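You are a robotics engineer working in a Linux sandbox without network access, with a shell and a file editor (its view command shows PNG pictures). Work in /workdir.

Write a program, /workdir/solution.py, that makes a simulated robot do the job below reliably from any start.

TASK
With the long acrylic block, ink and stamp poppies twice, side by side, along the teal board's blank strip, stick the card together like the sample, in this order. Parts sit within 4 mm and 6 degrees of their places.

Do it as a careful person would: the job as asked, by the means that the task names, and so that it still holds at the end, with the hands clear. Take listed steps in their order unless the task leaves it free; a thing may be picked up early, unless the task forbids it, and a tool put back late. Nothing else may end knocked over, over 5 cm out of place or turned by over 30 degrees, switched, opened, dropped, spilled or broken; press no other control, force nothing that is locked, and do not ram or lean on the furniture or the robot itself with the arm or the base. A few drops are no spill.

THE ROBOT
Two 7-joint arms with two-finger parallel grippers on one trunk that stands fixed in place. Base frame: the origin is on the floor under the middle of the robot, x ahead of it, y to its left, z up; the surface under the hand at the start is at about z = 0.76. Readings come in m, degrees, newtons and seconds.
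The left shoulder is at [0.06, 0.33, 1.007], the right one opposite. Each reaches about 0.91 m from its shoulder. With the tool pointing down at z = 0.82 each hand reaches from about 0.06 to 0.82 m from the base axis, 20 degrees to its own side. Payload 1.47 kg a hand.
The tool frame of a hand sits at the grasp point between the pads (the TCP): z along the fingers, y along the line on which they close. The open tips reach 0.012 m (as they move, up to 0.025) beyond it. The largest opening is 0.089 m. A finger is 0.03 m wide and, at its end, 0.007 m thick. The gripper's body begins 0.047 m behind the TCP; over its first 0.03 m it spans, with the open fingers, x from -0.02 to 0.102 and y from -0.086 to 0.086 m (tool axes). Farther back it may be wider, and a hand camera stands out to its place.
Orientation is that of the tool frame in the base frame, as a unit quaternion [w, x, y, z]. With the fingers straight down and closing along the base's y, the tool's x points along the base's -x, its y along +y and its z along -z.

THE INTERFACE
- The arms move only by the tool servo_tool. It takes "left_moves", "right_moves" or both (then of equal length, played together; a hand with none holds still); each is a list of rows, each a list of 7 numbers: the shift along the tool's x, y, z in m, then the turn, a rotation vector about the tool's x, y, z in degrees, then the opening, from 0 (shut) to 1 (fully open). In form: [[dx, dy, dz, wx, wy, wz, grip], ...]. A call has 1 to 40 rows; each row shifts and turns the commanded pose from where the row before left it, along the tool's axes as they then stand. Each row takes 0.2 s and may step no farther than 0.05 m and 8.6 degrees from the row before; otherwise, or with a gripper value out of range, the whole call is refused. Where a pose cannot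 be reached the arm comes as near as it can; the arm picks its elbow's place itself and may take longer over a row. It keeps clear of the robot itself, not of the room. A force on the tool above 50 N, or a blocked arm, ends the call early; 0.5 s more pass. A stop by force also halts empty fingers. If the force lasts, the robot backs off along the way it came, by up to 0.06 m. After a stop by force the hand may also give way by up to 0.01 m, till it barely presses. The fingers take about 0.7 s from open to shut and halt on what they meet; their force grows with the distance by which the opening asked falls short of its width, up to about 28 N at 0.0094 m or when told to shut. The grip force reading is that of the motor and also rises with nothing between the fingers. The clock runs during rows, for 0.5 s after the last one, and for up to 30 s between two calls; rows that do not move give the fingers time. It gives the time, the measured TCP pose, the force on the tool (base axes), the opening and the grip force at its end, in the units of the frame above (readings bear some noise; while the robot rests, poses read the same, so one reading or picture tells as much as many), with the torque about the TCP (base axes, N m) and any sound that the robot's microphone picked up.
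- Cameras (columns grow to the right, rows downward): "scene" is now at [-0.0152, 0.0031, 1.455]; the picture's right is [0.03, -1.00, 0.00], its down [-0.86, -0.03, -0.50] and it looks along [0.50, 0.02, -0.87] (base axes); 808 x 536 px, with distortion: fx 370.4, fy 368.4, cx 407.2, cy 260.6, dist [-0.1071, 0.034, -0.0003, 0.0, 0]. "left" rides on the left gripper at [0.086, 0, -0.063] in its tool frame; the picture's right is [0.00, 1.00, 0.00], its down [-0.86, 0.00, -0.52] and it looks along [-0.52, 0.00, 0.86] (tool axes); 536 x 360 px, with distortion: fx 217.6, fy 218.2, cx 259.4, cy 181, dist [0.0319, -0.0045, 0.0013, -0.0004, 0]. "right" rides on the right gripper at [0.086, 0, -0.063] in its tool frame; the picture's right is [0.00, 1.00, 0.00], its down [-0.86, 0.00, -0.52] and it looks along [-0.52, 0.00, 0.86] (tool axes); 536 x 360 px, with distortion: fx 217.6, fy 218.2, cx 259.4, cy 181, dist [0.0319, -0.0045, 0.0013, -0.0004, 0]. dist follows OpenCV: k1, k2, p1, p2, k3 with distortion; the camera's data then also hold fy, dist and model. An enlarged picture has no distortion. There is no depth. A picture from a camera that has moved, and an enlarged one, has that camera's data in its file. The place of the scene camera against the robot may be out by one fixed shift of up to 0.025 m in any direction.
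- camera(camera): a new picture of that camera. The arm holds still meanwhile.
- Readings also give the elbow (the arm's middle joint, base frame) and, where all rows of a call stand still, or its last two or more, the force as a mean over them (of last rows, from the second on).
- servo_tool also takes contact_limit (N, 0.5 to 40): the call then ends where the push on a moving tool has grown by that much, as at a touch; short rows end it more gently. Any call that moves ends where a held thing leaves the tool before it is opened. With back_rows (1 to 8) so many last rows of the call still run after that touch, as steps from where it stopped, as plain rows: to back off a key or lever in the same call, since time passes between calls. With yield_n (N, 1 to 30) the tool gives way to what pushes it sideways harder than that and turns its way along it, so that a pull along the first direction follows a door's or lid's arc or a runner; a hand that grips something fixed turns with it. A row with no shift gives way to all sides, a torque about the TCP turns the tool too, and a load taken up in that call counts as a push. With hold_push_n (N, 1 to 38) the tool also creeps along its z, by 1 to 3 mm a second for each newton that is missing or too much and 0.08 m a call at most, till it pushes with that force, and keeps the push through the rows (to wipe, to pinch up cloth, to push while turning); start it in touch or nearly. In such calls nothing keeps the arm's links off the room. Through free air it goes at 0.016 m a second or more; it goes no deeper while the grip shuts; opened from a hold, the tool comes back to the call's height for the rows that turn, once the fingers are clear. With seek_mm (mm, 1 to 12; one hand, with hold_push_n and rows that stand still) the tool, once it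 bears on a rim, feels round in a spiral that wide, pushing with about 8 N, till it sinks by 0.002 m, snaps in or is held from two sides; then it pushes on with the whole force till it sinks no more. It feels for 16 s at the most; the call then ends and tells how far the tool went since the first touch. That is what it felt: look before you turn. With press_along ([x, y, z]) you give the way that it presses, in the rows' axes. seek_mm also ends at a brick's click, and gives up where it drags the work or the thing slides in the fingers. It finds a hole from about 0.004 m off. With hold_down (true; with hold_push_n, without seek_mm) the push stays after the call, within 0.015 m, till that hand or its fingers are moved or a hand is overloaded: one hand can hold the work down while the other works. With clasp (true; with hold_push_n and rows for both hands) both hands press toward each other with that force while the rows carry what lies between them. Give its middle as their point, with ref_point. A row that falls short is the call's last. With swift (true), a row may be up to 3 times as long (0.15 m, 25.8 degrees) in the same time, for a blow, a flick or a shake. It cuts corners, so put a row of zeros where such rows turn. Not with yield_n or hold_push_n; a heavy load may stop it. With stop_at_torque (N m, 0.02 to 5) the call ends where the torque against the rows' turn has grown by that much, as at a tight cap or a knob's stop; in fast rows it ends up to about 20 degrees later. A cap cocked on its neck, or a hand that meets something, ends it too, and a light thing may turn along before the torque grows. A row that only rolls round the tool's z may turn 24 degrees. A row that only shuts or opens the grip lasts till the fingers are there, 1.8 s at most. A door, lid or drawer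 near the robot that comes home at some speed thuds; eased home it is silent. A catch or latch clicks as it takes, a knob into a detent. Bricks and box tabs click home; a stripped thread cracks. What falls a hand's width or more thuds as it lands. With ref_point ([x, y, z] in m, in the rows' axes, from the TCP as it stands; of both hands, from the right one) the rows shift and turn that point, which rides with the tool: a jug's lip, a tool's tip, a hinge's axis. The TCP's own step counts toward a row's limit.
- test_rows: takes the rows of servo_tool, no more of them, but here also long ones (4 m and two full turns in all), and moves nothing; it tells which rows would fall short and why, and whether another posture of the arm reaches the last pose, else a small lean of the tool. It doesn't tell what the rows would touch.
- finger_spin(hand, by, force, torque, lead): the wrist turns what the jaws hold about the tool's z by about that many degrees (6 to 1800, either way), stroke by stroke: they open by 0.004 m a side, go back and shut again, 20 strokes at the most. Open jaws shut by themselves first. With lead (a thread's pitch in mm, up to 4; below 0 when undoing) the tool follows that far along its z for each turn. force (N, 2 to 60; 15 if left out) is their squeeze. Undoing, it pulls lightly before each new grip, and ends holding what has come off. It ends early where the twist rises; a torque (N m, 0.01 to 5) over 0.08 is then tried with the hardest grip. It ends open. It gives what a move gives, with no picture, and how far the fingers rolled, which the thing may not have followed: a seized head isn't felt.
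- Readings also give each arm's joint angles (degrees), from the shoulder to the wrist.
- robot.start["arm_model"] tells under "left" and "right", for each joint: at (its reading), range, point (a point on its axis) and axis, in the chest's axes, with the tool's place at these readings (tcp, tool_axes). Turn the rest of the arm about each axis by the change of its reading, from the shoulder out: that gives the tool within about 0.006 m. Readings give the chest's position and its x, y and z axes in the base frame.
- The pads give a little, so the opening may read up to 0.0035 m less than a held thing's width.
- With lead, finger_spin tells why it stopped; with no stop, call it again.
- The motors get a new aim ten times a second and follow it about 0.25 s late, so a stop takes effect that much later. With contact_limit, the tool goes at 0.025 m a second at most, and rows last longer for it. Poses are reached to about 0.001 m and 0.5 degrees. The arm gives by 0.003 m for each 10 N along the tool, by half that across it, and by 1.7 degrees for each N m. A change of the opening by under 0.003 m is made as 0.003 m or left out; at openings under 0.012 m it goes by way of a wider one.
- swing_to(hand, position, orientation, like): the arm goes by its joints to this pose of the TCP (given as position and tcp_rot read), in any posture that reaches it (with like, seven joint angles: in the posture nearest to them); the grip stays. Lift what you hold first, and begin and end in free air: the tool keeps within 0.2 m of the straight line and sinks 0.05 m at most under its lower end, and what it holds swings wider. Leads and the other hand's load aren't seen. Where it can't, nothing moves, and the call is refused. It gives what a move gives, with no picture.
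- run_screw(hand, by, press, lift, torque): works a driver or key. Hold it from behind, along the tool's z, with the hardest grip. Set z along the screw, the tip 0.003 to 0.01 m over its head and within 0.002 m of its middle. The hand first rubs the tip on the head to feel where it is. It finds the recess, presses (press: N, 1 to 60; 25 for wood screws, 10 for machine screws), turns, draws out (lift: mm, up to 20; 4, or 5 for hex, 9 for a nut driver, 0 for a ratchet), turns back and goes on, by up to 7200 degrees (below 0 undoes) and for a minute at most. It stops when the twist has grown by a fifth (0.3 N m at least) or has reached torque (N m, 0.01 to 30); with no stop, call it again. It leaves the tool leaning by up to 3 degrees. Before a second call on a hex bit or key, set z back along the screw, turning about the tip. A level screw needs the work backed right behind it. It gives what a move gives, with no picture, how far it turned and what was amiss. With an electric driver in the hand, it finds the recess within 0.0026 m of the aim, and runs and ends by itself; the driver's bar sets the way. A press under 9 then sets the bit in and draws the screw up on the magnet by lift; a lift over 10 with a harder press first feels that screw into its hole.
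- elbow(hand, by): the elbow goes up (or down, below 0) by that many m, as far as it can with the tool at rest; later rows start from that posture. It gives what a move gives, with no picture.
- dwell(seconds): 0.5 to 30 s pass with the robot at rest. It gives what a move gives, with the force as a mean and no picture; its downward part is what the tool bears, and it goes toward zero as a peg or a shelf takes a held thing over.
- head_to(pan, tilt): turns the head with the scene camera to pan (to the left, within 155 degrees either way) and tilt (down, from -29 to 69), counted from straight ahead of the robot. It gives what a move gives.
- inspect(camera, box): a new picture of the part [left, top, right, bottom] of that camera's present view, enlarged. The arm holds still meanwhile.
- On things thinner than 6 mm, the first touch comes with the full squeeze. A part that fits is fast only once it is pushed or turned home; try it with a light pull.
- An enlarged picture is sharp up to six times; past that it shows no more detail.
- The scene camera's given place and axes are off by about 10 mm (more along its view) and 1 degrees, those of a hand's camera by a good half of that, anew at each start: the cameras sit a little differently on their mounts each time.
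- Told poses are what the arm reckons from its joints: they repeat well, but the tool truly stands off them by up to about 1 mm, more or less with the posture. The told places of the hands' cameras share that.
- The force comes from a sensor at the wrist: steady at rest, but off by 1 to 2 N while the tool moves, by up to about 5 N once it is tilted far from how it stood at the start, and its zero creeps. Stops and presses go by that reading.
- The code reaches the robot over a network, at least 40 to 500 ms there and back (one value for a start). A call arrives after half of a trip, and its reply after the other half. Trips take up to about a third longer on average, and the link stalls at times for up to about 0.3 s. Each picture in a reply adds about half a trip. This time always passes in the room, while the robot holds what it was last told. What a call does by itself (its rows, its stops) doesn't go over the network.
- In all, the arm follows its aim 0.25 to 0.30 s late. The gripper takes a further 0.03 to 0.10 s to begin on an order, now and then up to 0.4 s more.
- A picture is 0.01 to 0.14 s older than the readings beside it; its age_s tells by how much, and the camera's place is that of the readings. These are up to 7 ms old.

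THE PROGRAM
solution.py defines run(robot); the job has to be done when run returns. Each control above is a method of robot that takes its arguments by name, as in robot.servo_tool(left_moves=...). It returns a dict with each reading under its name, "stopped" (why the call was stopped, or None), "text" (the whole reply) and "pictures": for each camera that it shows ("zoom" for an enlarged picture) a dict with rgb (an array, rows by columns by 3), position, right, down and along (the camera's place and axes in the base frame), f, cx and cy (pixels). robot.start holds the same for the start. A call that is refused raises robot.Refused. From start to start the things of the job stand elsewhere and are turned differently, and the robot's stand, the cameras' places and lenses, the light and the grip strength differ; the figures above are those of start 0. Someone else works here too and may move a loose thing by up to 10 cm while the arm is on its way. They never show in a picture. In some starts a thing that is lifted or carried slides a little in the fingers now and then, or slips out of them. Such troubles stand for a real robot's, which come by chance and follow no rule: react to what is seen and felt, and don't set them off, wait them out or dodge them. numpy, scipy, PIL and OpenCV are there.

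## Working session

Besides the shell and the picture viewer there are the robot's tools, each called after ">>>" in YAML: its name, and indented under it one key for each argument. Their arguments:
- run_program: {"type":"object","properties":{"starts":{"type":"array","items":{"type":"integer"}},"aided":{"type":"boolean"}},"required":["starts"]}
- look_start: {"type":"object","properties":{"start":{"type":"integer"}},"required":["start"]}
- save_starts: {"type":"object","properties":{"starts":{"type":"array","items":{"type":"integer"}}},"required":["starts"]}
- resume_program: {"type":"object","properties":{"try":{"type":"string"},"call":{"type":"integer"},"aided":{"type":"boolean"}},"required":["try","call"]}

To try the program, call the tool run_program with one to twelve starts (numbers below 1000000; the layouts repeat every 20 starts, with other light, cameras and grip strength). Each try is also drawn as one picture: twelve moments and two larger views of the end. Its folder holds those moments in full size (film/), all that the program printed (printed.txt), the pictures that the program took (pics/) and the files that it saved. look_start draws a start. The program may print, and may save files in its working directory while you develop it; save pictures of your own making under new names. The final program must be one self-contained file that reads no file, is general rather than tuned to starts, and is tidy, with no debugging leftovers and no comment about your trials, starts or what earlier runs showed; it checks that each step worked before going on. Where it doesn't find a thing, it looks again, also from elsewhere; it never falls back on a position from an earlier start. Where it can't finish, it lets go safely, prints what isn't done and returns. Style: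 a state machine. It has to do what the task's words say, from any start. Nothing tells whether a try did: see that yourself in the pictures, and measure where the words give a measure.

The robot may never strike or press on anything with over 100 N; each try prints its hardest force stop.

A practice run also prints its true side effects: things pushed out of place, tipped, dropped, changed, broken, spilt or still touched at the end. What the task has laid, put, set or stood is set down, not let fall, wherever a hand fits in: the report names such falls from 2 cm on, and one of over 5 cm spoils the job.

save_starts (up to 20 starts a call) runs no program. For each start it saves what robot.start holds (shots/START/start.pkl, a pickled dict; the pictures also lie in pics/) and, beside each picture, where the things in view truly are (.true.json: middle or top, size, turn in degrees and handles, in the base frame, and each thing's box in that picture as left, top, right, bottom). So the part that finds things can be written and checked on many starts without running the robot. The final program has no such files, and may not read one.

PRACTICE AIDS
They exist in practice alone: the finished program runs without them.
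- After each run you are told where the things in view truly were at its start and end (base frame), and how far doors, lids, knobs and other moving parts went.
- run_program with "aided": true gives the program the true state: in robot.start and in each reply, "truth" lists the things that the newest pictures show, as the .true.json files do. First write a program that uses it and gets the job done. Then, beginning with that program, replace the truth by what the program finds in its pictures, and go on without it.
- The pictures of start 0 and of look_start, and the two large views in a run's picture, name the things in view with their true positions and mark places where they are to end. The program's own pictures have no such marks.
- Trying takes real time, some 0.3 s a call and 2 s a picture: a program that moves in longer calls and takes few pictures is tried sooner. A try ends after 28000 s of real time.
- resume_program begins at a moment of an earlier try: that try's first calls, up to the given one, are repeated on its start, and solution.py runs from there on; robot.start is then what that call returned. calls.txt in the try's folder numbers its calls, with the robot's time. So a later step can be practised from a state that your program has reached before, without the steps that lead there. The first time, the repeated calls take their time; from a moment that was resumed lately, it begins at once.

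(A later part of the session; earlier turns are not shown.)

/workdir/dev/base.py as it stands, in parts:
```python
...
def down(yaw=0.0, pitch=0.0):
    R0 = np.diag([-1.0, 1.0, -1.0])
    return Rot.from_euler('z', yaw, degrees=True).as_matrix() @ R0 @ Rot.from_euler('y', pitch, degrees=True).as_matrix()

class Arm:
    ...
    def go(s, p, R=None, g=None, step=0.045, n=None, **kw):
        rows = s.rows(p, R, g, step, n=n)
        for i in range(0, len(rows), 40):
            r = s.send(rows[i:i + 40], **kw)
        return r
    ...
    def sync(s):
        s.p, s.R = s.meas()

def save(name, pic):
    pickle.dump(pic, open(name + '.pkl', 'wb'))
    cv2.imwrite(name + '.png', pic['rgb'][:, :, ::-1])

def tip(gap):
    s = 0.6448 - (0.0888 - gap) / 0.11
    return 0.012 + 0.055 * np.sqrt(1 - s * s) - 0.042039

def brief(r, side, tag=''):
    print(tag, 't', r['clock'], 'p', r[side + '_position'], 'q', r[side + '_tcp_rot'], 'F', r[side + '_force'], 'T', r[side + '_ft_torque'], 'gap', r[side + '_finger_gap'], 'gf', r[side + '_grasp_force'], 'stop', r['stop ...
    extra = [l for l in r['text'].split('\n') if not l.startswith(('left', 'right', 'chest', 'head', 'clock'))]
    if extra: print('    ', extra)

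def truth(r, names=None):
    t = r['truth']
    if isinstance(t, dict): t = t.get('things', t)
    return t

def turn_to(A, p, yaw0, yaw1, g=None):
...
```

View /tmp/a.png

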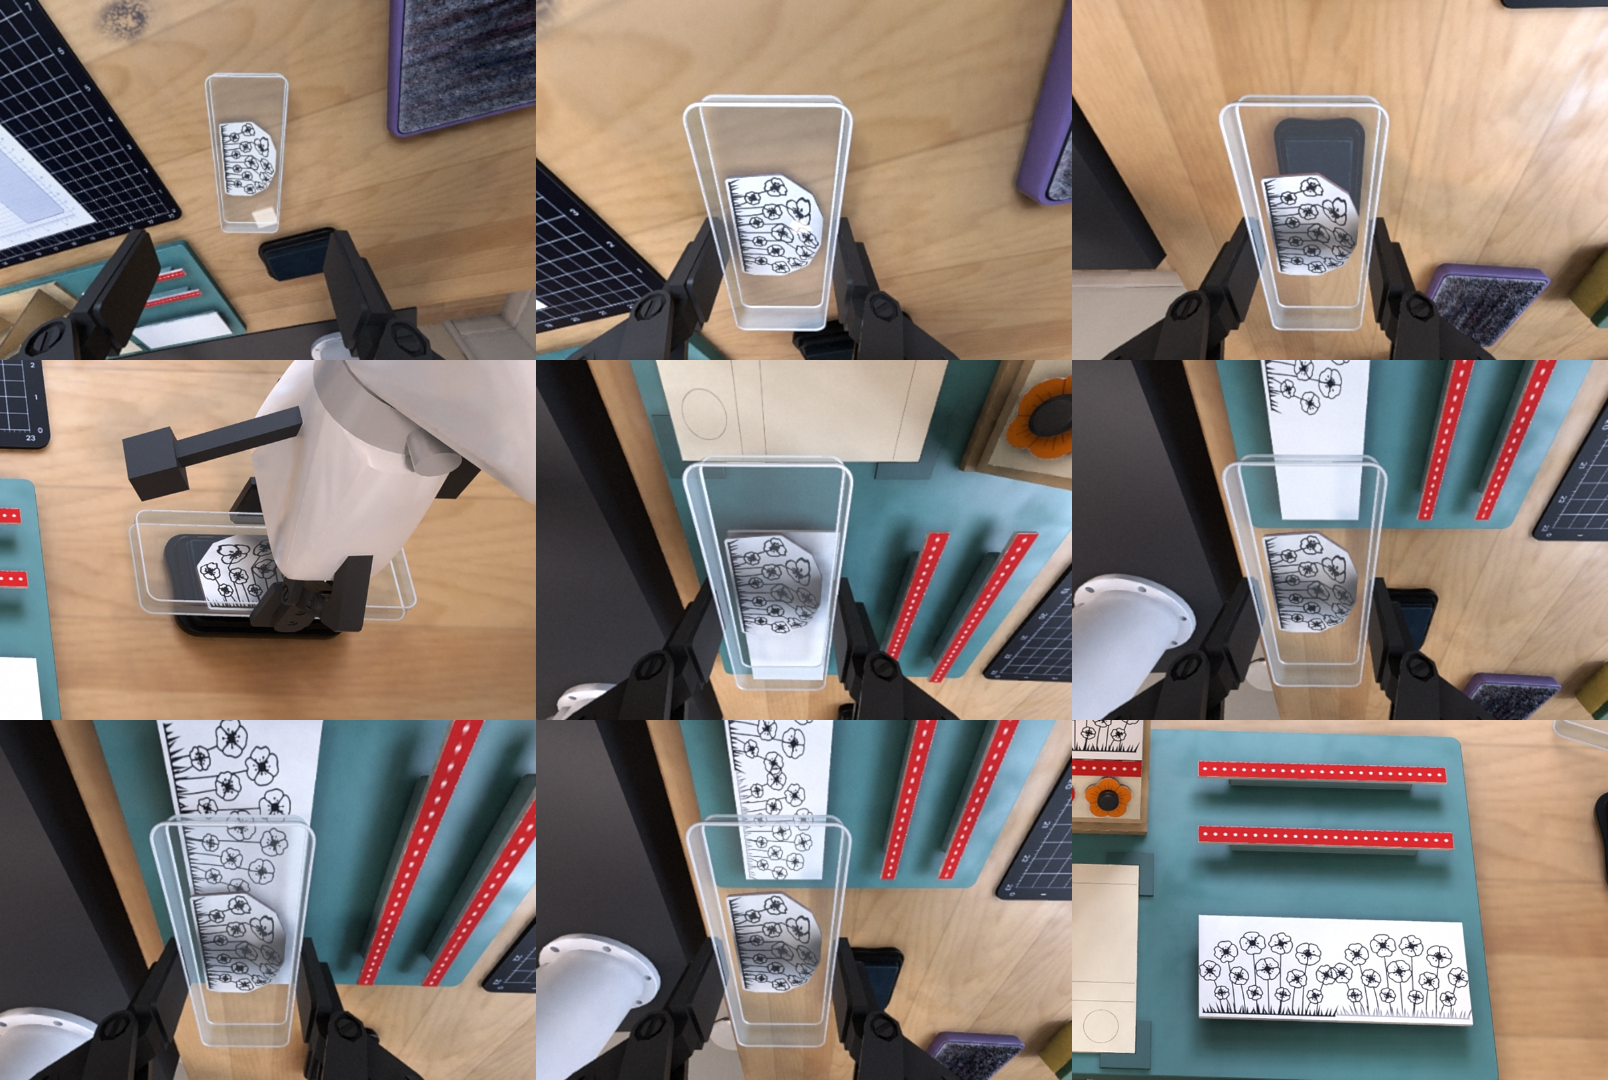

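```bash
cd /workdir; cat > dev/cam.py <<'EOF'
import numpy as np, cv2, pickle
def load(f): return pickle.load(open(f,'rb'))
def proj(pic, P):
    P=np.asarray(P,float); d=P-pic['position']
    z=d@pic['along']; x=d@pic['right']/z; y=d@pic['down']/z
    if 'dist' in pic:
        k1,k2,p1,p2,k3=pic['dist']; r2=x*x+y*y; k=1+k1*r2+k2*r2*r2+k3*r2**3
        x,y=x*k+2*p1*x*y+p2*(r2+2*x*x), y*k+p1*(r2+2*y*y)+2*p2*x*y
    return np.stack([pic['f']*x+pic['cx'], pic.get('fy',pic['f'])*y+pic['cy']],-1)
def ortho(pic,c,z,hx,hy,res):
    xs=c[0]+hx-np.arange(int(2*hx/res))*res; ys=c[1]+hy-np.arange(int(2*hy/res))*res
    X,Y=np.meshgrid(xs,ys,indexing='ij')
    uv=proj(pic,np.stack([X,Y,np.full_like(X,z)],-1)).astype(np.float32)
    return cv2.remap(pic['rgb'],uv[...,0],uv[...,1],cv2.INTER_CUBIC)
def quad(rgb,pts,w,h,s):
    M=cv2.getPerspectiveTransform(np.float32(pts),np.float32([[0,0],[w*s,0],[w*s,h*s],[0,h*s]])+np.float32([20,20]))
    return cv2.warpPerspective(rgb,M,(int(w*s)+40,int(h*s)+40),flags=cv2.INTER_CUBIC)
EOF
cd dev; python3 -c "
from cam import *
p=load('../runs/002_start0/z_sample.pkl')
a=quad(p['rgb'],[[181.5,147],[588.5,157],[582,418],[199.5,408]],139.7,108,5)
p=load('../runs/002_start0/lz_card.pkl')
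b=quad(p['rgb'],[[387.5,325],[125.5,325],[71,120],[436.5,122]],139.7,108,5)
p=load('../runs/003_start0/a4_0.pkl')['rgb'];q=load('../runs/003_start0/a4_1.pkl')['rgb']
c=cv2.resize(np.hstack([p[80:340,130:340],q[80:340,130:340]]),None,fx=2,fy=2,interpolation=cv2.INTER_CUBIC)
top=np.hstack([a,b]); c=np.pad(c,((0,0),(0,top.shape[1]-c.shape[1]),(0,0)))
cv2.imwrite('/tmp/a.png',np.vstack([top,c])[:,:,::-1])
"
```

```text
(no output)
```

View /tmp/a.png

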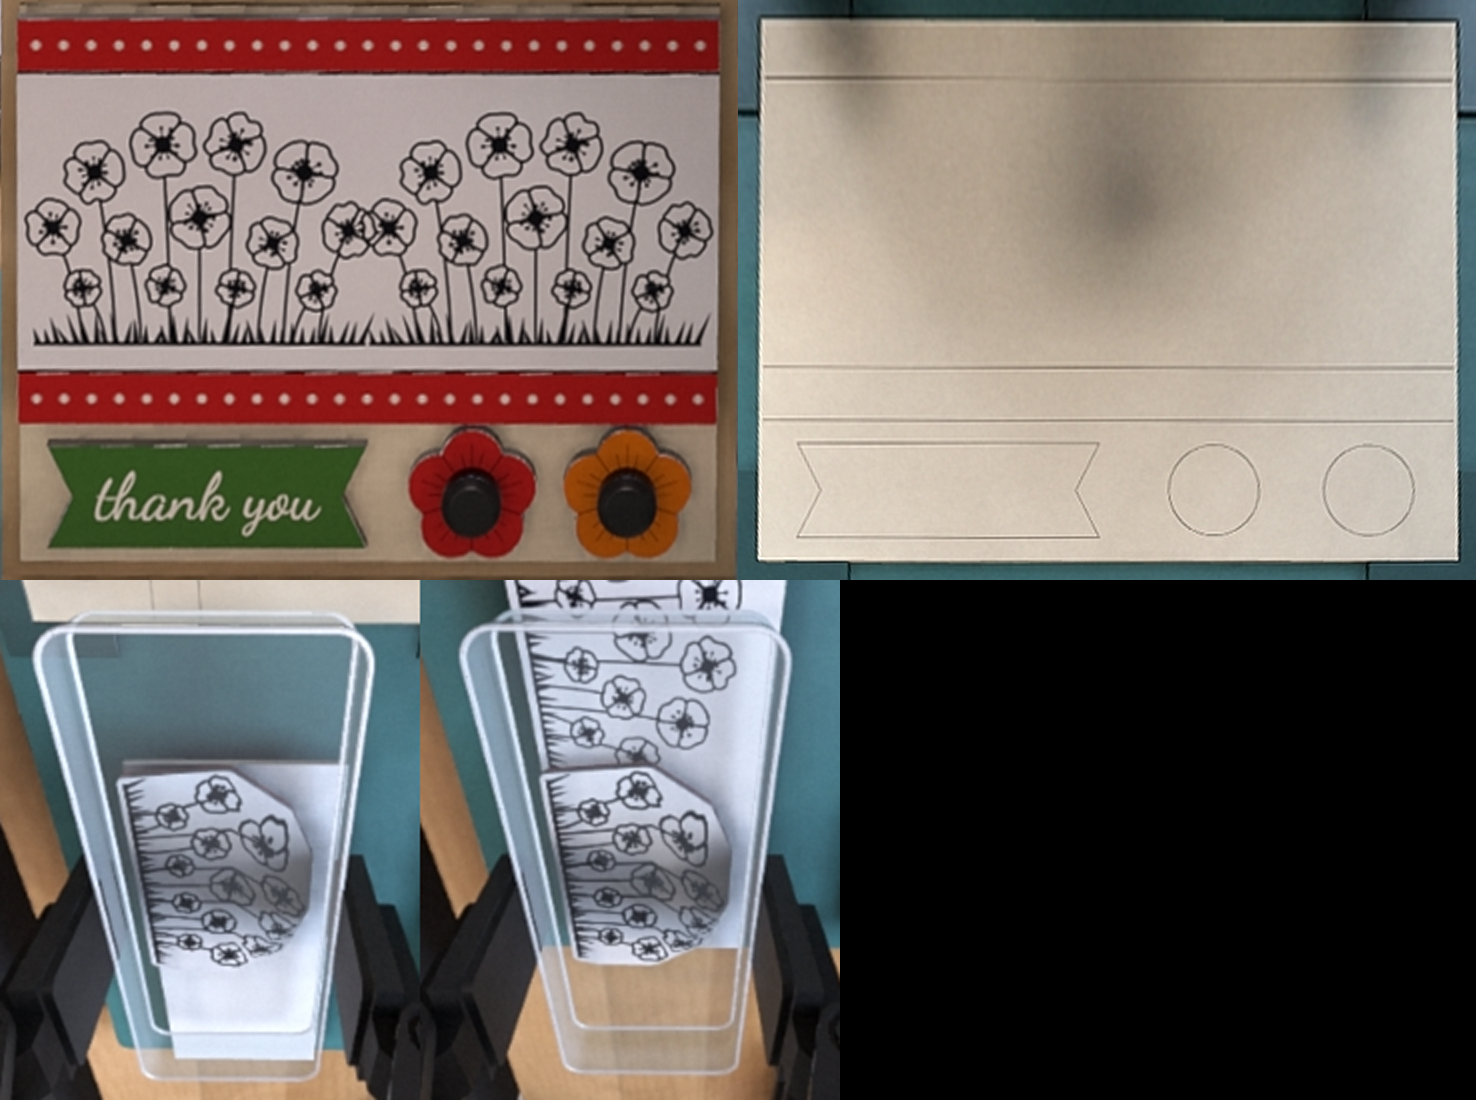

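```bash
cd /workdir; python3 - <<'EOF'
s=open('dev/base.py').read()
s=s.replace("    extra = [l for l in r['text'].split('\\n') if not l.startswith(('left', 'right', 'chest', 'head', 'clock'))]","    extra = [l for l in r['text'].split('\\n') if not l.startswith(('left', 'right', 'chest', 'head', 'clock', 'stopped in row'))]")
s=s.replace("'stop', r['stopped'])","'stop', (r['stopped'] or '')[:75])")
s+='''
def fine(A, p, R, g=None, tol=0.0003, step=0.03):
    A.sync()
    for i in range(4):
        r = A.go(p, R, g, step=step); A.sync()
        if np.linalg.norm(A.p - p) < tol: break
    return r

def show(r, name):
    for t in truth(r):
        if name in t['name']: print('      TRUE', t['name'], t['centre'], t.get('yaw'), t.get('tilt'), t.get('foot_top_z'), {k: v for k, v in t.items() if k not in ('name','centre','yaw','tilt','foot_top_z','size','box')})
'''
open('dev/base.py','w').write(s)
EOF
cat dev/base.py > solution.py; cat >> solution.py <<'EOF'

def probe(A, xy, z, yaw, tag):
    fine(A, np.array([*xy, z + 0.025 + 0.006]), down(yaw), 0.0)
    r = A.go([*xy, z + 0.025 - 0.004], step=0.001, contact_limit=1.5); brief(r, A.side, 'probe ' + tag); A.sync()
    r = A.go(A.p + [0, 0, 0.03]); A.sync()

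def carry(robot, A, name, src, dst, w, yaw, ztip, tag, zput, presses):
    s = A.side
    g = (w + 0.012) / 0.0888
    fine(A, np.array([*src, 0.85]), down(yaw), g, tol=1)
    r = fine(A, np.array([*src, ztip + tip(w)]), down(yaw), g, step=0.01); brief(r, s, 'at ' + tag)
    save(tag + '_0', robot.camera(camera=s)['pictures'][s])
    r = A.go(A.p, g=max(0, (w - 0.004)) / 0.0888); brief(r, s, 'shut')
    r = A.go(A.p + [0, 0, 0.03], step=0.01); brief(r, s, 'lift')
    r = robot.camera(camera=s); save(tag + '_1', r['pictures'][s]); show(r, name)
    fine(A, np.array([*dst, A.p[2]]), down(yaw), tol=1)
    r = fine(A, np.array([*dst, zput + tip(w) + 0.005]), down(yaw), step=0.01); brief(r, s, 'over')
    r = A.go(A.p - [0, 0, 0.008], step=0.001, contact_limit=1.5); brief(r, s, 'touch'); A.sync()
    r = robot.camera(camera=s); save(tag + '_2', r['pictures'][s]); show(r, name)
    r = A.go(A.p, g=(w + 0.005) / 0.0888); brief(r, s, 'open')
    r = A.go(A.p + [0, 0, 0.02], step=0.01); brief(r, s, 'lift')
    r = robot.camera(camera=s); show(r, name)
    for dy in presses:
        fine(A, np.array([dst[0], dst[1] + dy, zput + 0.025 + 0.009]), down(yaw), 0.0, tol=1)
        r = A.go(A.p - [0, 0, 0.012], step=0.002, contact_limit=2); brief(r, s, 'touch'); A.sync()
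        r = A.go(A.p, n=6, hold_push_n=10); brief(r, s, 'push'); A.sync()
        r = A.go(A.p + [0, 0, 0.025], step=0.01); A.sync()
    r = A.go([*A.p[:2], 0.85]); A.sync()
    r = robot.camera(camera=s); save(tag + '_3', r['pictures'][s]); show(r, name)

def run(robot):
    L, R = Arm(robot, 'left'), Arm(robot, 'right')
    turn_to(R, [0.287, -0.112, 0.86], 0, -90, 0.0)
    probe(R, [0.287, -0.112], 0.781, -90, 'strip')
    probe(R, [0.335, -0.112], 0.771, -90, 'board')
    probe(R, [0.365, -0.112], 0.781, -90, 'border')
    probe(R, [0.295, 0.06], 0.773, -90, 'card')
    c = np.array([0.295, 0.06])
    carry(robot, R, 'blank', [0.287, -0.112], c + [0.0135, 0], 0.057, -90, 0.779, 'strip', 0.773, [0])
    carry(robot, R, 'border', [0.365, -0.112], c + [-0.0205, 0], 0.010, -90, 0.779, 'b1', 0.775, [0])
    carry(robot, R, 'border', [0.407, -0.112], c + [0.0475, 0], 0.010, -90, 0.779, 'b2', 0.775, [0])
    R.go([0.3, -0.25, 0.9])
    turn_to(L, [0.403, 0.22, 0.9], 0, 90, 0.3)
    carry(robot, L, 'banner', [0.403, 0.22], c + [-0.04, 0.032], 0.020, 90, 0.779, 'ban', 0.775, [0])
    carry(robot, L, 'red paper', [0.343, 0.258], c + [-0.04, -0.021], 0.025, 90, 0.779, 'red', 0.775, [0])
    carry(robot, L, 'orange', [0.343, 0.186], c + [-0.04, -0.052], 0.025, 90, 0.779, 'ora', 0.775, [0])
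    carry(robot, L, 'centre', [0.279, 0.258], c + [-0.04, -0.021], 0.012, 90, 0.7795, 'c1', 0.777, [0])
    carry(robot, L, 'centre', [0.279, 0.186], c + [-0.04, -0.052], 0.012, 90, 0.7795, 'c2', 0.777, [0])
    L.go([0.3, 0.28, 0.9])
    r = robot.inspect(camera='scene', box=[315, 255, 450, 345]); save('end', r['pictures']['zoom'])
EOF
```

```text
(no output)
```

>>> run_program:
  starts: [0]
  aided: true

```text
start 0: the program ran to its end; ended at 294 s after 226 calls; force stops 2, the hardest at 56 N; side effects: pc band is still touched; picture: runs/004_start0/film.png
truly, at the start (base frame, m): long acrylic block middle [0.509, -0.301, 0.772], turned 161.0 degrees; blank strip middle [0.287, -0.112, 0.78], turned -90.0 degrees; red dotted border middle [0.365, -0.112, 0.78], turned -90.0 degrees; red dotted border middle [0.407, -0.112, 0.78], turned -90.0 degrees; green banner middle [0.403, 0.22, 0.78], turned -90.0 degrees; red paper poppy middle [0.343, 0.258, 0.78], turned -90.0 degrees; orange paper poppy middle [0.343, 0.186, 0.78], turned -90.0 degrees; black poppy centre middle [0.279, 0.258, 0.781], turned -90.0 degrees; black poppy centre middle [0.279, 0.186, 0.781], turned -90.0 degrees; black ink pad middle [0.371, -0.318, 0.769], turned 0.0 degrees; poppy field cling stamp middle [0.509, -0.301, 0.762], turned -19.0 degrees; sample card easel middle [0.404, 0.06, 0.831], turned -90.0 degrees; teal layout board middle [0.335, 0.06, 0.769], turned -90.0 degrees; cream card base middle [0.295, 0.06, 0.772], turned -90.0 degrees; dragonfly cling stamp middle [0.646, 0.248, 0.767], turned -79.0 degrees; grid paper middle [0.636, 0.098, 0.763], its own corners [[0.497, 0.314, 0.763], [0.496, -0.118, 0.763], [0.775, -0.119, 0.763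], [0.776, 0.313, 0.763]], 100% lying open
truly, at the end (base frame, m): long acrylic block middle [0.509, -0.301, 0.772], turned 161.0 degrees; blank strip middle [0.31, 0.08, 0.774], turned -90.0 degrees; red dotted border middle [0.276, 0.081, 0.774], turned -90.0 degrees; red dotted border middle [0.301, -0.265, 0.896], turned -90.0 degrees; green banner middle [0.409, 0.241, 0.78], turned -77.0 degrees; red paper poppy middle [0.255, 0.06, 0.774], turned -90.0 degrees; orange paper poppy middle [0.255, 0.029, 0.774], turned -90.0 degrees; black poppy centre middle [0.28, 0.278, 0.781], turned -90.0 degrees; black poppy centre middle [0.28, 0.207, 0.781], turned -90.0 degrees; black ink pad middle [0.371, -0.318, 0.769], turned 0.0 degrees; sample card easel middle [0.367, 0.09, 0.834], turned -108.0 degrees; cream card base middle [0.298, 0.08, 0.772], turned -90.0 degrees; teal layout board middle [0.337, 0.081, 0.769], turned -90.0 degrees; poppy field cling stamp middle [0.509, -0.301, 0.762], turned -19.0 degrees; stamp scrub pad middle [0.545, -0.5, 0.767], turned -93.0 degrees; grid paper middle [0.636, 0.098, 0.763], its own corners [[0.497, 0.314, 0.763], [0.496, -0.118, 0.763], [0.775, -0.119, 0.763], [0.776, 0.313, 0.763]], 100% lying open
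2, the hardest at 56 N']
      TRUE black poppy centre [0.28, 0.278, 0.781] -90.0 0 [0.779, 0.784] {}
      TRUE black poppy centre [0.28, 0.206, 0.781] -90.0 0 [0.779, 0.784] {}
at c2 t 266.3 p [0.2788, 0.1862, 0.8043] q [0.0, 0.707, -0.707, 0.003] F [0.0, 0.1, -0.2] T [-0.02, 0.0, 0.0] gap 0.0241 gf 0.0 stop 
     ['stops so far: 2, the hardest at 56 N']
shut t 267.9 p [0.279, 0.186, 0.8046] q [0.0, 0.707, -0.707, 0.003] F [0.6, 0.3, -0.2] T [-0.09, 0.04, 0.0] gap 0.0081 gf 0.1 stop 
     ['stops so far: 2, the hardest at 56 N']
lift t 269.5 p [0.2792, 0.1864, 0.8343] q [0.0, 0.707, -0.707, 0.004] F [0.5, 0.3, -0.4] T [-0.05, 0.06, 0.0] gap 0.0081 gf 0.0 stop 
     ['stops so far: 2, the hardest at 56 N']
      TRUE black poppy centre [0.28, 0.278, 0.781] -90.0 0 [0.779, 0.784] {}
      TRUE black poppy centre [0.28, 0.207, 0.781] -90.0 0 [0.779, 0.784] {}
over t 276.6 p [0.2551, 0.0071, 0.8067] q [-0.001, 0.708, -0.707, 0.001] F [0.2, 0.3, -0.4] T [-0.05, 0.03, 0.0] gap 0.0081 gf 0.1 stop 
     ['stops so far: 2, the hardest at 56 N']
touch t 279.2 p [0.2545, 0.0069, 0.8] q [-0.001, 0.708, -0.707, 0.001] F [0.3, 0.3, 0.0] T [-0.05, 0.02, 0.0] gap 0.0081 gf 0.0 stop stopped in row 9 (left hand): the force on the tool changed by as much as w
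     ['stops so far: 2, the hardest at 56 N']
      TRUE black poppy centre [0.28, 0.278, 0.781] -90.0 0 [0.779, 0.784] {}
      TRUE black poppy centre [0.28, 0.207, 0.781] -90.0 0 [0.779, 0.784] {}
open t 280.8 p [0.2545, 0.0069, 0.8001] q [-0.001, 0.708, -0.707, 0.001] F [0.3, 0.2, 0.1] T [-0.03, 0.03, 0.0] gap 0.0168 gf 0.0 stop 
     ['stops so far: 2, the hardest at 56 N']
lift t 282.1 p [0.2542, 0.0078, 0.8201] q [-0.001, 0.708, -0.707, 0.001] F [0.2, 0.1, -0.2] T [-0.01, 0.02, 0.0] gap 0.0168 gf 0.0 stop 
     ['stops so far: 2, the hardest at 56 N']
      TRUE black poppy centre [0.28, 0.278, 0.781] -90.0 0 [0.779, 0.784] {}
      TRUE black poppy centre [0.28, 0.207, 0.781] -90.0 0 [0.779, 0.784] {}
touch t 285.7 p [0.2557, 0.0074, 0.7993] q [-0.001, 0.708, -0.707, 0.001] F [0.5, 0.3, 0.7] T [-0.08, 0.05, 0.0] gap 0.0 gf 23.0 stop 
     ['stops so far: 2, the hardest at 56 N']
push t 287.8 p [0.2557, 0.0073, 0.7989] q [-0.003, 0.708, -0.706, -0.001] F [-1.9, 3.6, 10.3] T [0.13, 0.07, 0.03] gap 0.0 gf 22.2 stop 
     ['stops so far: 2, the hardest at 56 N']
      TRUE black poppy centre [0.28, 0.278, 0.781] -90.0 0 [0.779, 0.784] {}
      TRUE black poppy centre [0.28, 0.207, 0.781] -90.0 0 [0.779, 0.784] {}
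```

```bash
cd /workdir/runs/004_start0; grep -v "stops so far" printed.txt | cut -c1-190 | sed 's/ q \[[^]]*\]//; s/stopped in row/row/' | head -90; python3 -c "
import cv2,numpy as np
a=[cv2.resize(cv2.imread(n+'.png'),(536,360)) for n in ['strip_1','strip_2','strip_3','b1_1','b1_2','b1_3','b2_2','b2_3','end']]
cv2.imwrite('/tmp/a.png',np.vstack([np.hstack(a[i:i+3]) for i in (0,3,6)]))
"
```

```text
probe strip t 9.9 p [0.2873, -0.112, 0.8064] F [-0.4, 0.0, 0.7] T [-0.03, -0.01, 0.0] gap 0.0 gf 22.0 stop row 9 (right hand): the force on the tool 
probe board t 17.7 p [0.336, -0.1122, 0.796] F [0.1, 0.1, 0.5] T [-0.01, -0.02, 0.01] gap 0.0 gf 22.3 stop row 9 (right hand): the force on the tool
probe border t 25.2 p [0.3658, -0.112, 0.8063] F [-0.1, 0.2, 0.5] T [-0.02, -0.03, 0.0] gap 0.0 gf 21.8 stop row 8 (right hand): the force on the t
probe card t 34.0 p [0.2951, 0.0602, 0.7977] F [-0.1, 0.2, 0.5] T [-0.01, -0.01, 0.0] gap 0.0 gf 21.5 stop row 9 (right hand): the force on the tool c
at strip t 42.1 p [0.2876, -0.1124, 0.8007] F [-0.1, 0.1, 0.2] T [-0.02, -0.02, 0.01] gap 0.0692 gf 0.1 stop 
shut t 43.7 p [0.2871, -0.1123, 0.8007] F [-2.0, 0.1, 0.6] T [-0.04, 0.04, -0.02] gap 0.0572 gf 9.9 stop 
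lift t 45.3 p [0.2879, -0.1122, 0.8304] F [-0.2, 0.1, -0.1] T [-0.01, -0.03, 0.0] gap 0.0572 gf 10.4 stop 
      TRUE blank strip [0.288, -0.112, 0.81] -90.0 0 [0.808, 0.811] {}
over t 52.2 p [0.3075, 0.0596, 0.7998] F [-0.1, 0.2, 0.2] T [-0.03, -0.02, 0.0] gap 0.0572 gf 9.8 stop 
touch t 54.4 p [0.3082, 0.06, 0.7952] F [0.0, -0.1, 0.6] T [0.0, 0.0, 0.01] gap 0.0572 gf 9.6 stop row 7 (right hand): the force on the tool chang
      TRUE blank strip [0.308, 0.061, 0.775] -90.0 0 [0.773, 0.776] {}
open t 56.0 p [0.3083, 0.0601, 0.7952] F [0.0, 0.0, 0.2] T [0.0, -0.02, 0.01] gap 0.0616 gf 0.1 stop 
lift t 57.4 p [0.3078, 0.0598, 0.8148] F [0.0, 0.1, 0.0] T [-0.03, 0.0, 0.0] gap 0.0616 gf 0.1 stop 
      TRUE blank strip [0.308, 0.061, 0.774] -90.0 0 [0.773, 0.775] {}
touch t 61.4 p [0.3086, 0.0602, 0.8] F [-0.1, -0.1, 0.4] T [-0.01, -0.01, 0.01] gap 0.0 gf 22.1 stop row 7 (right hand): the force on the tool changed b
push t 63.4 p [0.3088, 0.0604, 0.7998] F [-2.3, -3.8, 9.2] T [-0.11, 0.04, 0.02] gap 0.0 gf 21.6 stop 
      TRUE blank strip [0.308, 0.061, 0.774] -90.0 0 [0.773, 0.775] {}
at b1 t 73.2 p [0.3652, -0.1127, 0.804] F [0.1, 0.1, 0.0] T [-0.02, 0.0, 0.0] gap 0.022 gf 0.0 stop 
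shut t 74.8 p [0.3651, -0.1126, 0.8041] F [0.0, 0.2, -0.1] T [-0.04, -0.01, 0.01] gap 0.01 gf 17.6 stop 
lift t 76.4 p [0.3654, -0.1128, 0.8341] F [0.2, 0.0, 0.1] T [-0.01, 0.01, 0.01] gap 0.01 gf 18.2 stop 
      TRUE red dotted border [0.366, -0.112, 0.81] -90.0 0 [0.809, 0.812] {}
      TRUE red dotted border [0.407, -0.112, 0.78] -90.0 0 [0.779, 0.781] {}
over t 83.5 p [0.2741, 0.0602, 0.805] F [0.0, 0.1, 0.0] T [-0.02, -0.01, 0.01] gap 0.01 gf 18.3 stop 
touch t 85.6 p [0.274, 0.0603, 0.8008] F [-0.1, 0.0, 0.6] T [-0.02, -0.01, 0.01] gap 0.01 gf 18.6 stop row 7 (right hand): the force on the tool ch
      TRUE red dotted border [0.274, 0.061, 0.777] -90.0 1 [0.775, 0.778] {}
      TRUE red dotted border [0.407, -0.112, 0.78] -90.0 0 [0.779, 0.781] {}
open t 87.2 p [0.274, 0.0604, 0.801] F [-0.2, 0.3, 0.4] T [-0.02, -0.02, 0.01] gap 0.0152 gf 0.0 stop 
lift t 88.6 p [0.2749, 0.0598, 0.8209] F [0.1, 0.3, 0.1] T [-0.04, 0.0, 0.01] gap 0.0152 gf 0.1 stop 
      TRUE red dotted border [0.274, 0.061, 0.774] -90.0 0 [0.773, 0.775] {}
      TRUE red dotted border [0.407, -0.112, 0.78] -90.0 0 [0.779, 0.781] {}
touch t 92.7 p [0.2744, 0.0608, 0.8002] F [0.1, 0.2, 0.3] T [-0.01, 0.0, 0.01] gap 0.0 gf 21.9 stop row 7 (right hand): the force on the tool change
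push t 94.6 p [0.2745, 0.0609, 0.7999] F [-1.9, -4.0, 9.4] T [-0.08, 0.06, 0.02] gap 0.0 gf 22.1 stop 
      TRUE red dotted border [0.274, 0.061, 0.774] -90.0 0 [0.773, 0.775] {}
      TRUE red dotted border [0.407, -0.112, 0.78] -90.0 0 [0.779, 0.781] {}
at b2 t 104.7 p [0.4062, -0.1118, 0.803] F [0.0, 0.2, 0.1] T [-0.02, 0.0, 0.01] gap 0.022 gf 0.1 stop 
shut t 106.4 p [0.4066, -0.1122, 0.8031] F [0.1, 0.0, 0.0] T [0.0, 0.01, 0.01] gap 0.01 gf 18.3 stop 
lift t 108.0 p [0.4063, -0.112, 0.8334] F [0.0, 0.1, 0.0] T [-0.01, 0.0, 0.0] gap 0.01 gf 18.2 stop 
      TRUE red dotted border [0.274, 0.061, 0.774] -90.0 0 [0.773, 0.775] {}
      TRUE red dotted border [0.406, -0.112, 0.81] -90.0 0 [0.809, 0.812] {}
over t 115.8 p [0.3424, 0.0597, 0.8046] F [-0.1, -0.7, 0.5] T [0.1, -0.01, -0.01] gap 0.002 gf 3.5 stop 
touch t 117.2 p [0.3426, 0.0598, 0.8031] F [-0.2, -1.0, 0.7] T [0.13, -0.04, -0.01] gap 0.002 gf 3.4 stop row 3 (right hand): the force on the too
      TRUE red dotted border [0.276, 0.081, 0.774] -90.0 0 [0.773, 0.775] {}
      TRUE red dotted border [0.343, 0.047, 0.804] -90.0 89 [0.774, 0.835] {}
open t 118.8 p [0.3427, 0.0598, 0.8034] F [-0.2, -1.0, 0.7] T [0.14, -0.05, -0.01] gap 0.0148 gf 0.1 stop 
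lift t 120.2 p [0.3425, 0.0595, 0.8239] F [-0.4, -1.0, 0.3] T [-0.02, 0.0, 0.05] gap 0.0152 gf 0.5 stop 
      TRUE red dotted border [0.276, 0.081, 0.774] -90.0 0 [0.773, 0.775] {}
      TRUE red dotted border [0.345, 0.048, 0.817] -80.0 175 [0.809, 0.825] {}
touch t 122.8 p [0.342, 0.0586, 0.8072] F [-1.2, -2.9, 1.8] T [-0.02, -0.01, 0.07] gap 0.0096 gf 27.5 stop row 2 (right hand): the force on the tool 
push t 124.8 p [0.3431, 0.0601, 0.8033] F [-2.3, -5.0, 10.5] T [-0.11, -0.17, 0.03] gap 0.002 gf 24.0 stop 
      TRUE red dotted border [0.276, 0.081, 0.774] -90.0 0 [0.773, 0.775] {}
      TRUE red dotted border [0.343, 0.044, 0.845] -90.0 90 [0.818, 0.872] {}
at ban t 140.3 p [0.4064, 0.2163, 0.8176] F [-3.5, -1.9, 9.4] T [-0.23, 0.52, 0.07] gap 0.0331 gf 3.2 stop row 2 (left hand): the force on the to
shut t 142.4 p [0.4066, 0.2179, 0.8194] F [-6.5, 2.3, 16.7] T [0.04, 0.63, -0.03] gap 0.0175 gf 14.8 stop 
lift t 143.6 p [0.4068, 0.217, 0.8343] F [0.2, -0.1, -0.5] T [0.03, 0.03, -0.01] gap 0.0112 gf 0.0 stop row 3 (left hand): the held thing left the
      TRUE green banner [0.41, 0.24, 0.78] -77.0 0 [0.779, 0.781] {}
over t 151.0 p [0.2557, 0.0911, 0.8048] F [0.4, 0.3, -0.6] T [-0.05, 0.06, 0.0] gap 0.0164 gf 0.0 stop 
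touch t 153.8 p [0.2553, 0.0919, 0.7978] F [0.4, 0.0, 0.5] T [-0.01, 0.06, 0.0] gap 0.0164 gf 0.0 stop row 9 (left hand): the force on the tool ch
      TRUE green banner [0.41, 0.24, 0.78] -77.0 0 [0.779, 0.781] {}
open t 155.3 p [0.2554, 0.0914, 0.7988] F [-0.8, 0.4, 2.2] T [-0.05, 0.02, 0.0] gap 0.0252 gf 0.1 stop 
lift t 156.8 p [0.2555, 0.0916, 0.8178] F [0.2, 0.2, -0.4] T [-0.03, 0.03, 0.0] gap 0.0252 gf 0.0 stop 
      TRUE green banner [0.41, 0.24, 0.78] -77.0 0 [0.779, 0.781] {}
touch t 161.2 p [0.255, 0.092, 0.797] F [0.4, -0.1, 0.1] T [-0.03, 0.04, 0.01] gap 0.0 gf 21.9 stop row 7 (left hand): the force on the tool change
push t 163.2 p [0.2551, 0.0917, 0.7966] F [-2.4, 3.7, 10.6] T [0.03, 0.12, 0.02] gap 0.0 gf 21.8 stop 
      TRUE green banner [0.41, 0.24, 0.78] -77.0 0 [0.779, 0.781] {}
at red t 173.4 p [0.3427, 0.2577, 0.8034] F [0.5, 0.0, -0.3] T [-0.03, 0.07, 0.0] gap 0.0368 gf 0.1 stop 
shut t 175.0 p [0.3428, 0.2576, 0.8036] F [0.4, 0.2, 0.2] T [-0.04, 0.01, -0.01] gap 0.0212 gf 1.5 stop 
lift t 176.6 p [0.3431, 0.2583, 0.834] F [0.2, 0.4, -0.4] T [-0.06, 0.03, 0.0] gap 0.0212 gf 0.7 stop 
      TRUE red paper poppy [0.343, 0.279, 0.81] -90.0 0 [0.809, 0.812] {}
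over t 183.9 p [0.2557, 0.0396, 0.8051] F [0.3, 0.1, -0.2] T [-0.02, 0.04, 0.0] gap 0.0212 gf 0.7 stop 
touch t 186.2 p [0.255, 0.0391, 0.7999] F [0.5, 0.3, 0.3] T [-0.03, 0.09, 0.01] gap 0.0212 gf 1.3 stop row 8 (left hand): the force on the tool cha
      TRUE red paper poppy [0.255, 0.06, 0.776] -90.0 1 [0.775, 0.778] {}
open t 187.8 p [0.2551, 0.0391, 0.7999] F [0.5, 0.4, -0.1] T [-0.06, 0.07, 0.01] gap 0.03 gf 0.0 stop 
lift t 189.2 p [0.255, 0.0399, 0.8198] F [0.4, 0.2, -0.4] T [-0.03, 0.06, 0.0] gap 0.0304 gf 0.0 stop 
      TRUE red paper poppy [0.255, 0.06, 0.774] -90.0 0 [0.772, 0.775] {}
touch t 193.5 p [0.2555, 0.0384, 0.7991] F [0.5, 0.3, 0.5] T [-0.03, 0.08, 0.01] gap 0.0 gf 21.7 stop row 7 (left hand): the force on the tool chang
push t 195.6 p [0.2556, 0.0382, 0.7987] F [-2.0, 3.4, 10.2] T [0.2, 0.1, 0.04] gap 0.0 gf 22.3 stop 
      TRUE red paper poppy [0.255, 0.06, 0.774] -90.0 0 [0.772, 0.775] {}
at ora t 205.2 p [0.3434, 0.1855, 0.8035] F [0.6, 0.2, -0.1] T [-0.04, 0.1, 0.0] gap 0.0368 gf 0.1 stop 
shut t 206.8 p [0.3439, 0.1854, 0.804] F [2.0, -0.4, 0.1] T [-0.04, 0.0, -0.03] gap 0.0212 gf 1.0 stop 
lift t 208.4 p [0.3423, 0.1862, 0.8343] F [0.5, -0.1, -0.3] T [0.01, 0.08, 0.0] gap 0.0212 gf 0.2 stop 
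      TRUE orange paper poppy [0.342, 0.208, 0.81] -90.0 0 [0.809, 0.811] {}
over t 213.5 p [0.2549, 0.008, 0.8048] F [0.3, 0.4, -0.4] T [-0.06, 0.06, 0.01] gap 0.0212 gf 0.6 stop 
touch t 215.9 p [0.2546, 0.0075, 0.7998] F [0.5, 0.4, 0.0] T [-0.06, 0.09, 0.01] gap 0.0212 gf 0.2 stop row 8 (left hand): the force on the tool c
      TRUE orange paper poppy [0.255, 0.029, 0.776] -90.0 0 [0.775, 0.777] {}
open t 217.4 p [0.2547, 0.0075, 0.7999] F [0.5, 0.3, -0.2] T [-0.06, 0.09, 0.01] gap 0.03 gf 0.0 stop 
lift t 218.8 p [0.2557, 0.0077, 0.82] F [0.4, 0.3, -0.5] T [-0.05, 0.07, 0.0] gap 0.03 gf 0.0 stop 
      TRUE orange paper poppy [0.255, 0.029, 0.774] -90.0 0 [0.772, 0.775] {}
touch t 223.1 p [0.2545, 0.0076, 0.7992] F [0.2, 0.6, 0.6] T [-0.06, 0.05, 0.0] gap 0.0 gf 22.3 stop row 7 (left hand): the force on the tool change
push t 225.2 p [0.2545, 0.0075, 0.7989] F [-2.0, 1.9, 9.0] T [0.1, 0.1, 0.05] gap 0.0 gf 22.2 stop 
      TRUE orange paper poppy [0.255, 0.029, 0.774] -90.0 0 [0.772, 0.775] {}
```

View /tmp/a.png

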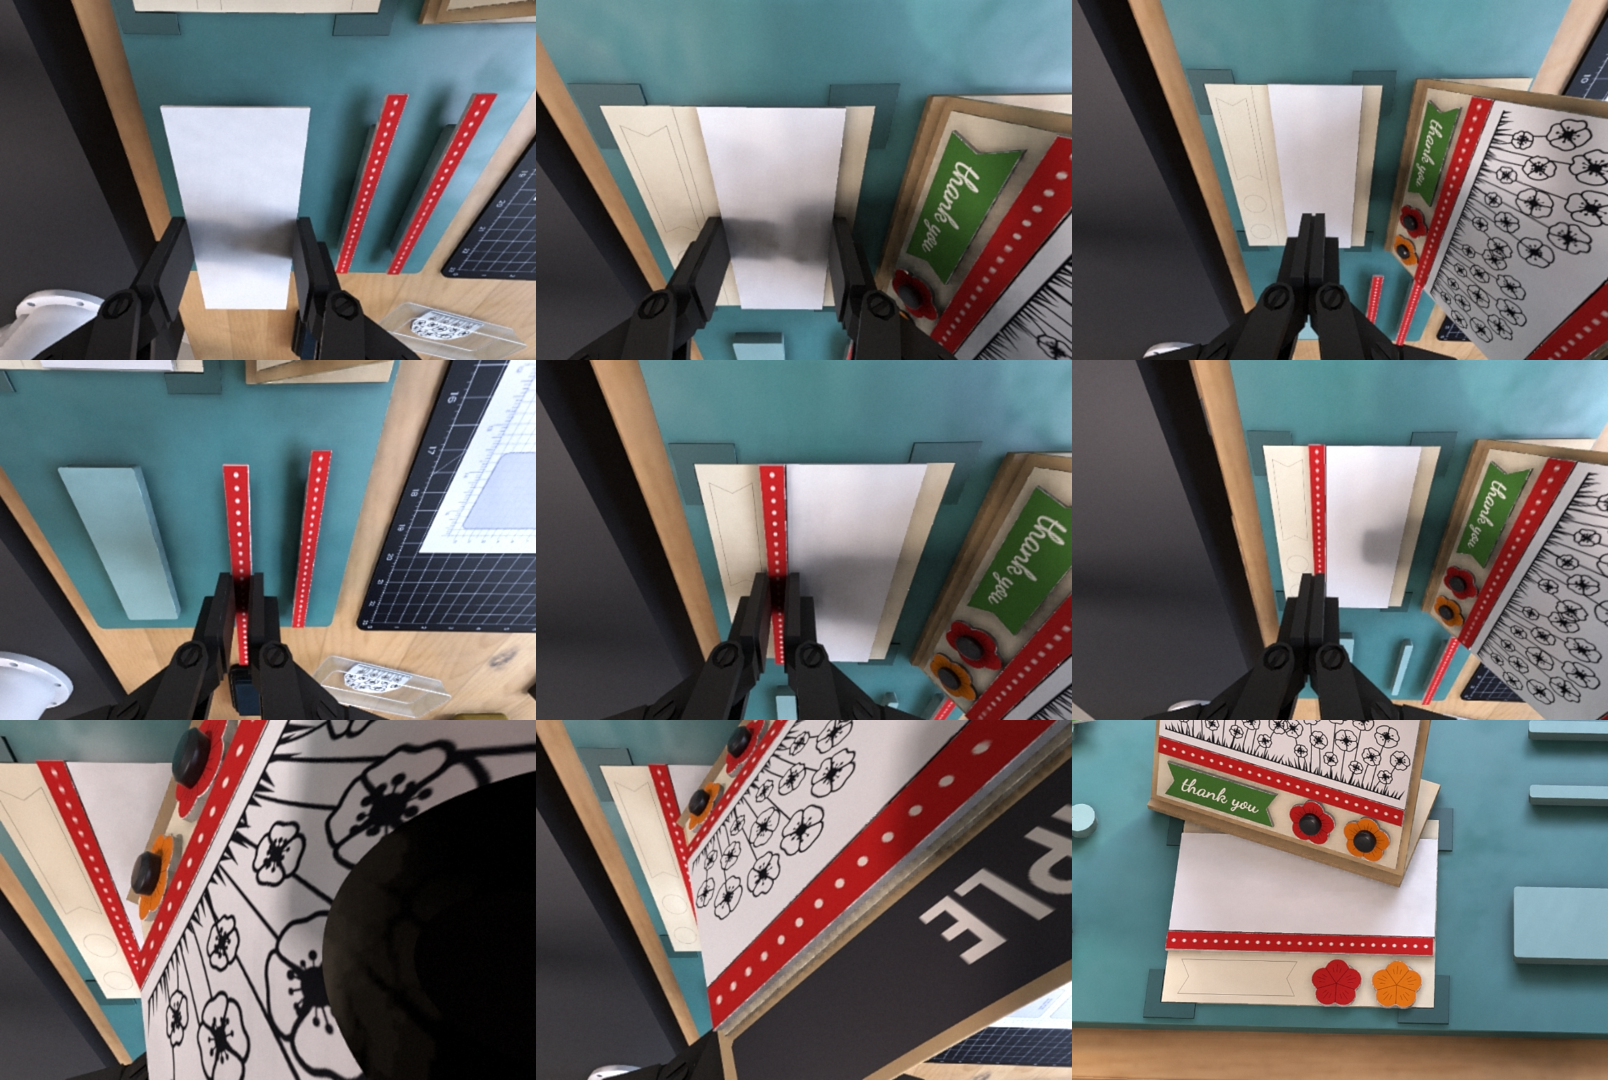

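```bash
cd /workdir; cat dev/base.py > solution.py; cat >> solution.py <<'EOF'

def tug(robot, A, name, dst, w, yaw, zb, tag):
    s = A.side
    fine(A, np.array([*dst, zb + tip(w) + 0.015]), down(yaw), (w + 0.006) / 0.0888, tol=1)
    A.go(A.p, n=3)
    r = fine(A, np.array([*dst, zb + tip(w) + 0.0008]), down(yaw), step=0.005)
    r = A.go(A.p, g=max(0, (w - 0.005)) / 0.0888); brief(r, s, 'regrip ' + tag)
    r = A.go(A.p + [0, 0, 0.004], step=0.001); brief(r, s, 'tug')
    r = robot.camera(camera=s); show(r, name); show(r, 'card base')
    r = A.go(A.p - [0, 0, 0.0035], step=0.001)
    r = A.go(A.p, g=(w + 0.005) / 0.0888)
    r = A.go(A.p + [0, 0, 0.015], step=0.01); A.sync()

def press(robot, A, xy, ztop, yaw, F):
    s = A.side
    fine(A, np.array([*xy, ztop + 0.025 + 0.008]), down(yaw), 0.0, tol=1); A.go(A.p, n=3)
    r = A.go(A.p - [0, 0, 0.012], step=0.001, contact_limit=0.8); brief(r, s, 'touch'); A.sync()
    r = A.go(A.p, n=6, hold_push_n=F); brief(r, s, 'push'); A.sync()
    r = A.go(A.p + [0, 0, 0.025], step=0.01); A.sync()

def carry(robot, A, name, src, dst, w, yaw, ztip, tag, zput):
    s = A.side
    g = (w + 0.012) / 0.0888
    fine(A, np.array([*src, 0.85]), down(yaw), g, tol=1)
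    r = fine(A, np.array([*src, ztip + tip(w)]), down(yaw), g, step=0.01); brief(r, s, 'at ' + tag)
    r = A.go(A.p, g=max(0, (w - 0.005)) / 0.0888); brief(r, s, 'shut')
    r = A.go(A.p + [0, 0, 0.03], step=0.01); brief(r, s, 'lift')
    r = robot.camera(camera=s); save(tag + '_1', r['pictures'][s]); show(r, name)
    fine(A, np.array([*dst, A.p[2]]), down(yaw), tol=1)
    r = fine(A, np.array([*dst, zput + tip(w) + 0.005]), down(yaw), step=0.01)
    r = A.go(A.p - [0, 0, 0.008], step=0.001, contact_limit=0.8); brief(r, s, 'touch'); A.sync()
    r = A.go(A.p, g=(w + 0.005) / 0.0888)
    r = A.go(A.p + [0, 0, 0.02], step=0.01); A.sync()
    r = robot.camera(camera=s); show(r, name)

def run(robot):
    L, R = Arm(robot, 'left'), Arm(robot, 'right')
    turn_to(R, [0.287, -0.112, 0.86], 0, -90, 0.0)
    c = np.array([0.295, 0.06])
    d = c + [0.0135, 0]
    carry(robot, R, 'blank', [0.287, -0.112], d, 0.057, -90, 0.7785, 'strip', 0.773)
    tug(robot, R, 'blank', d, 0.057, -90, 0.7727, 'none')
    for F in (2, 4, 7, 12):
        print('== F', F)
        press(robot, R, d, 0.775, -90, F)
        tug(robot, R, 'blank', d, 0.057, -90, 0.7727, str(F))
    R.go([0.3, 0.06, 0.86]); R.go([0.3, -0.25, 0.9])
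    turn_to(L, [0.30, 0.26, 0.9], 0, 90, 0.3)
    d = c + [-0.04, -0.021]
    carry(robot, L, 'red paper', [0.343, 0.258], d, 0.021, 90, 0.7785, 'red', 0.773)
    for F in (2, 4, 7, 12):
        print('== F', F)
        press(robot, L, d, 0.775, 90, F)
        tug(robot, L, 'red paper', d, 0.021, 90, 0.7727, str(F))
    L.go([0.255, 0.06, 0.86]); L.go([0.3, 0.28, 0.9])
    r = robot.inspect(camera='scene', box=[315, 255, 450, 345]); save('end', r['pictures']['zoom'])
EOF
```

```text
(no output)
```

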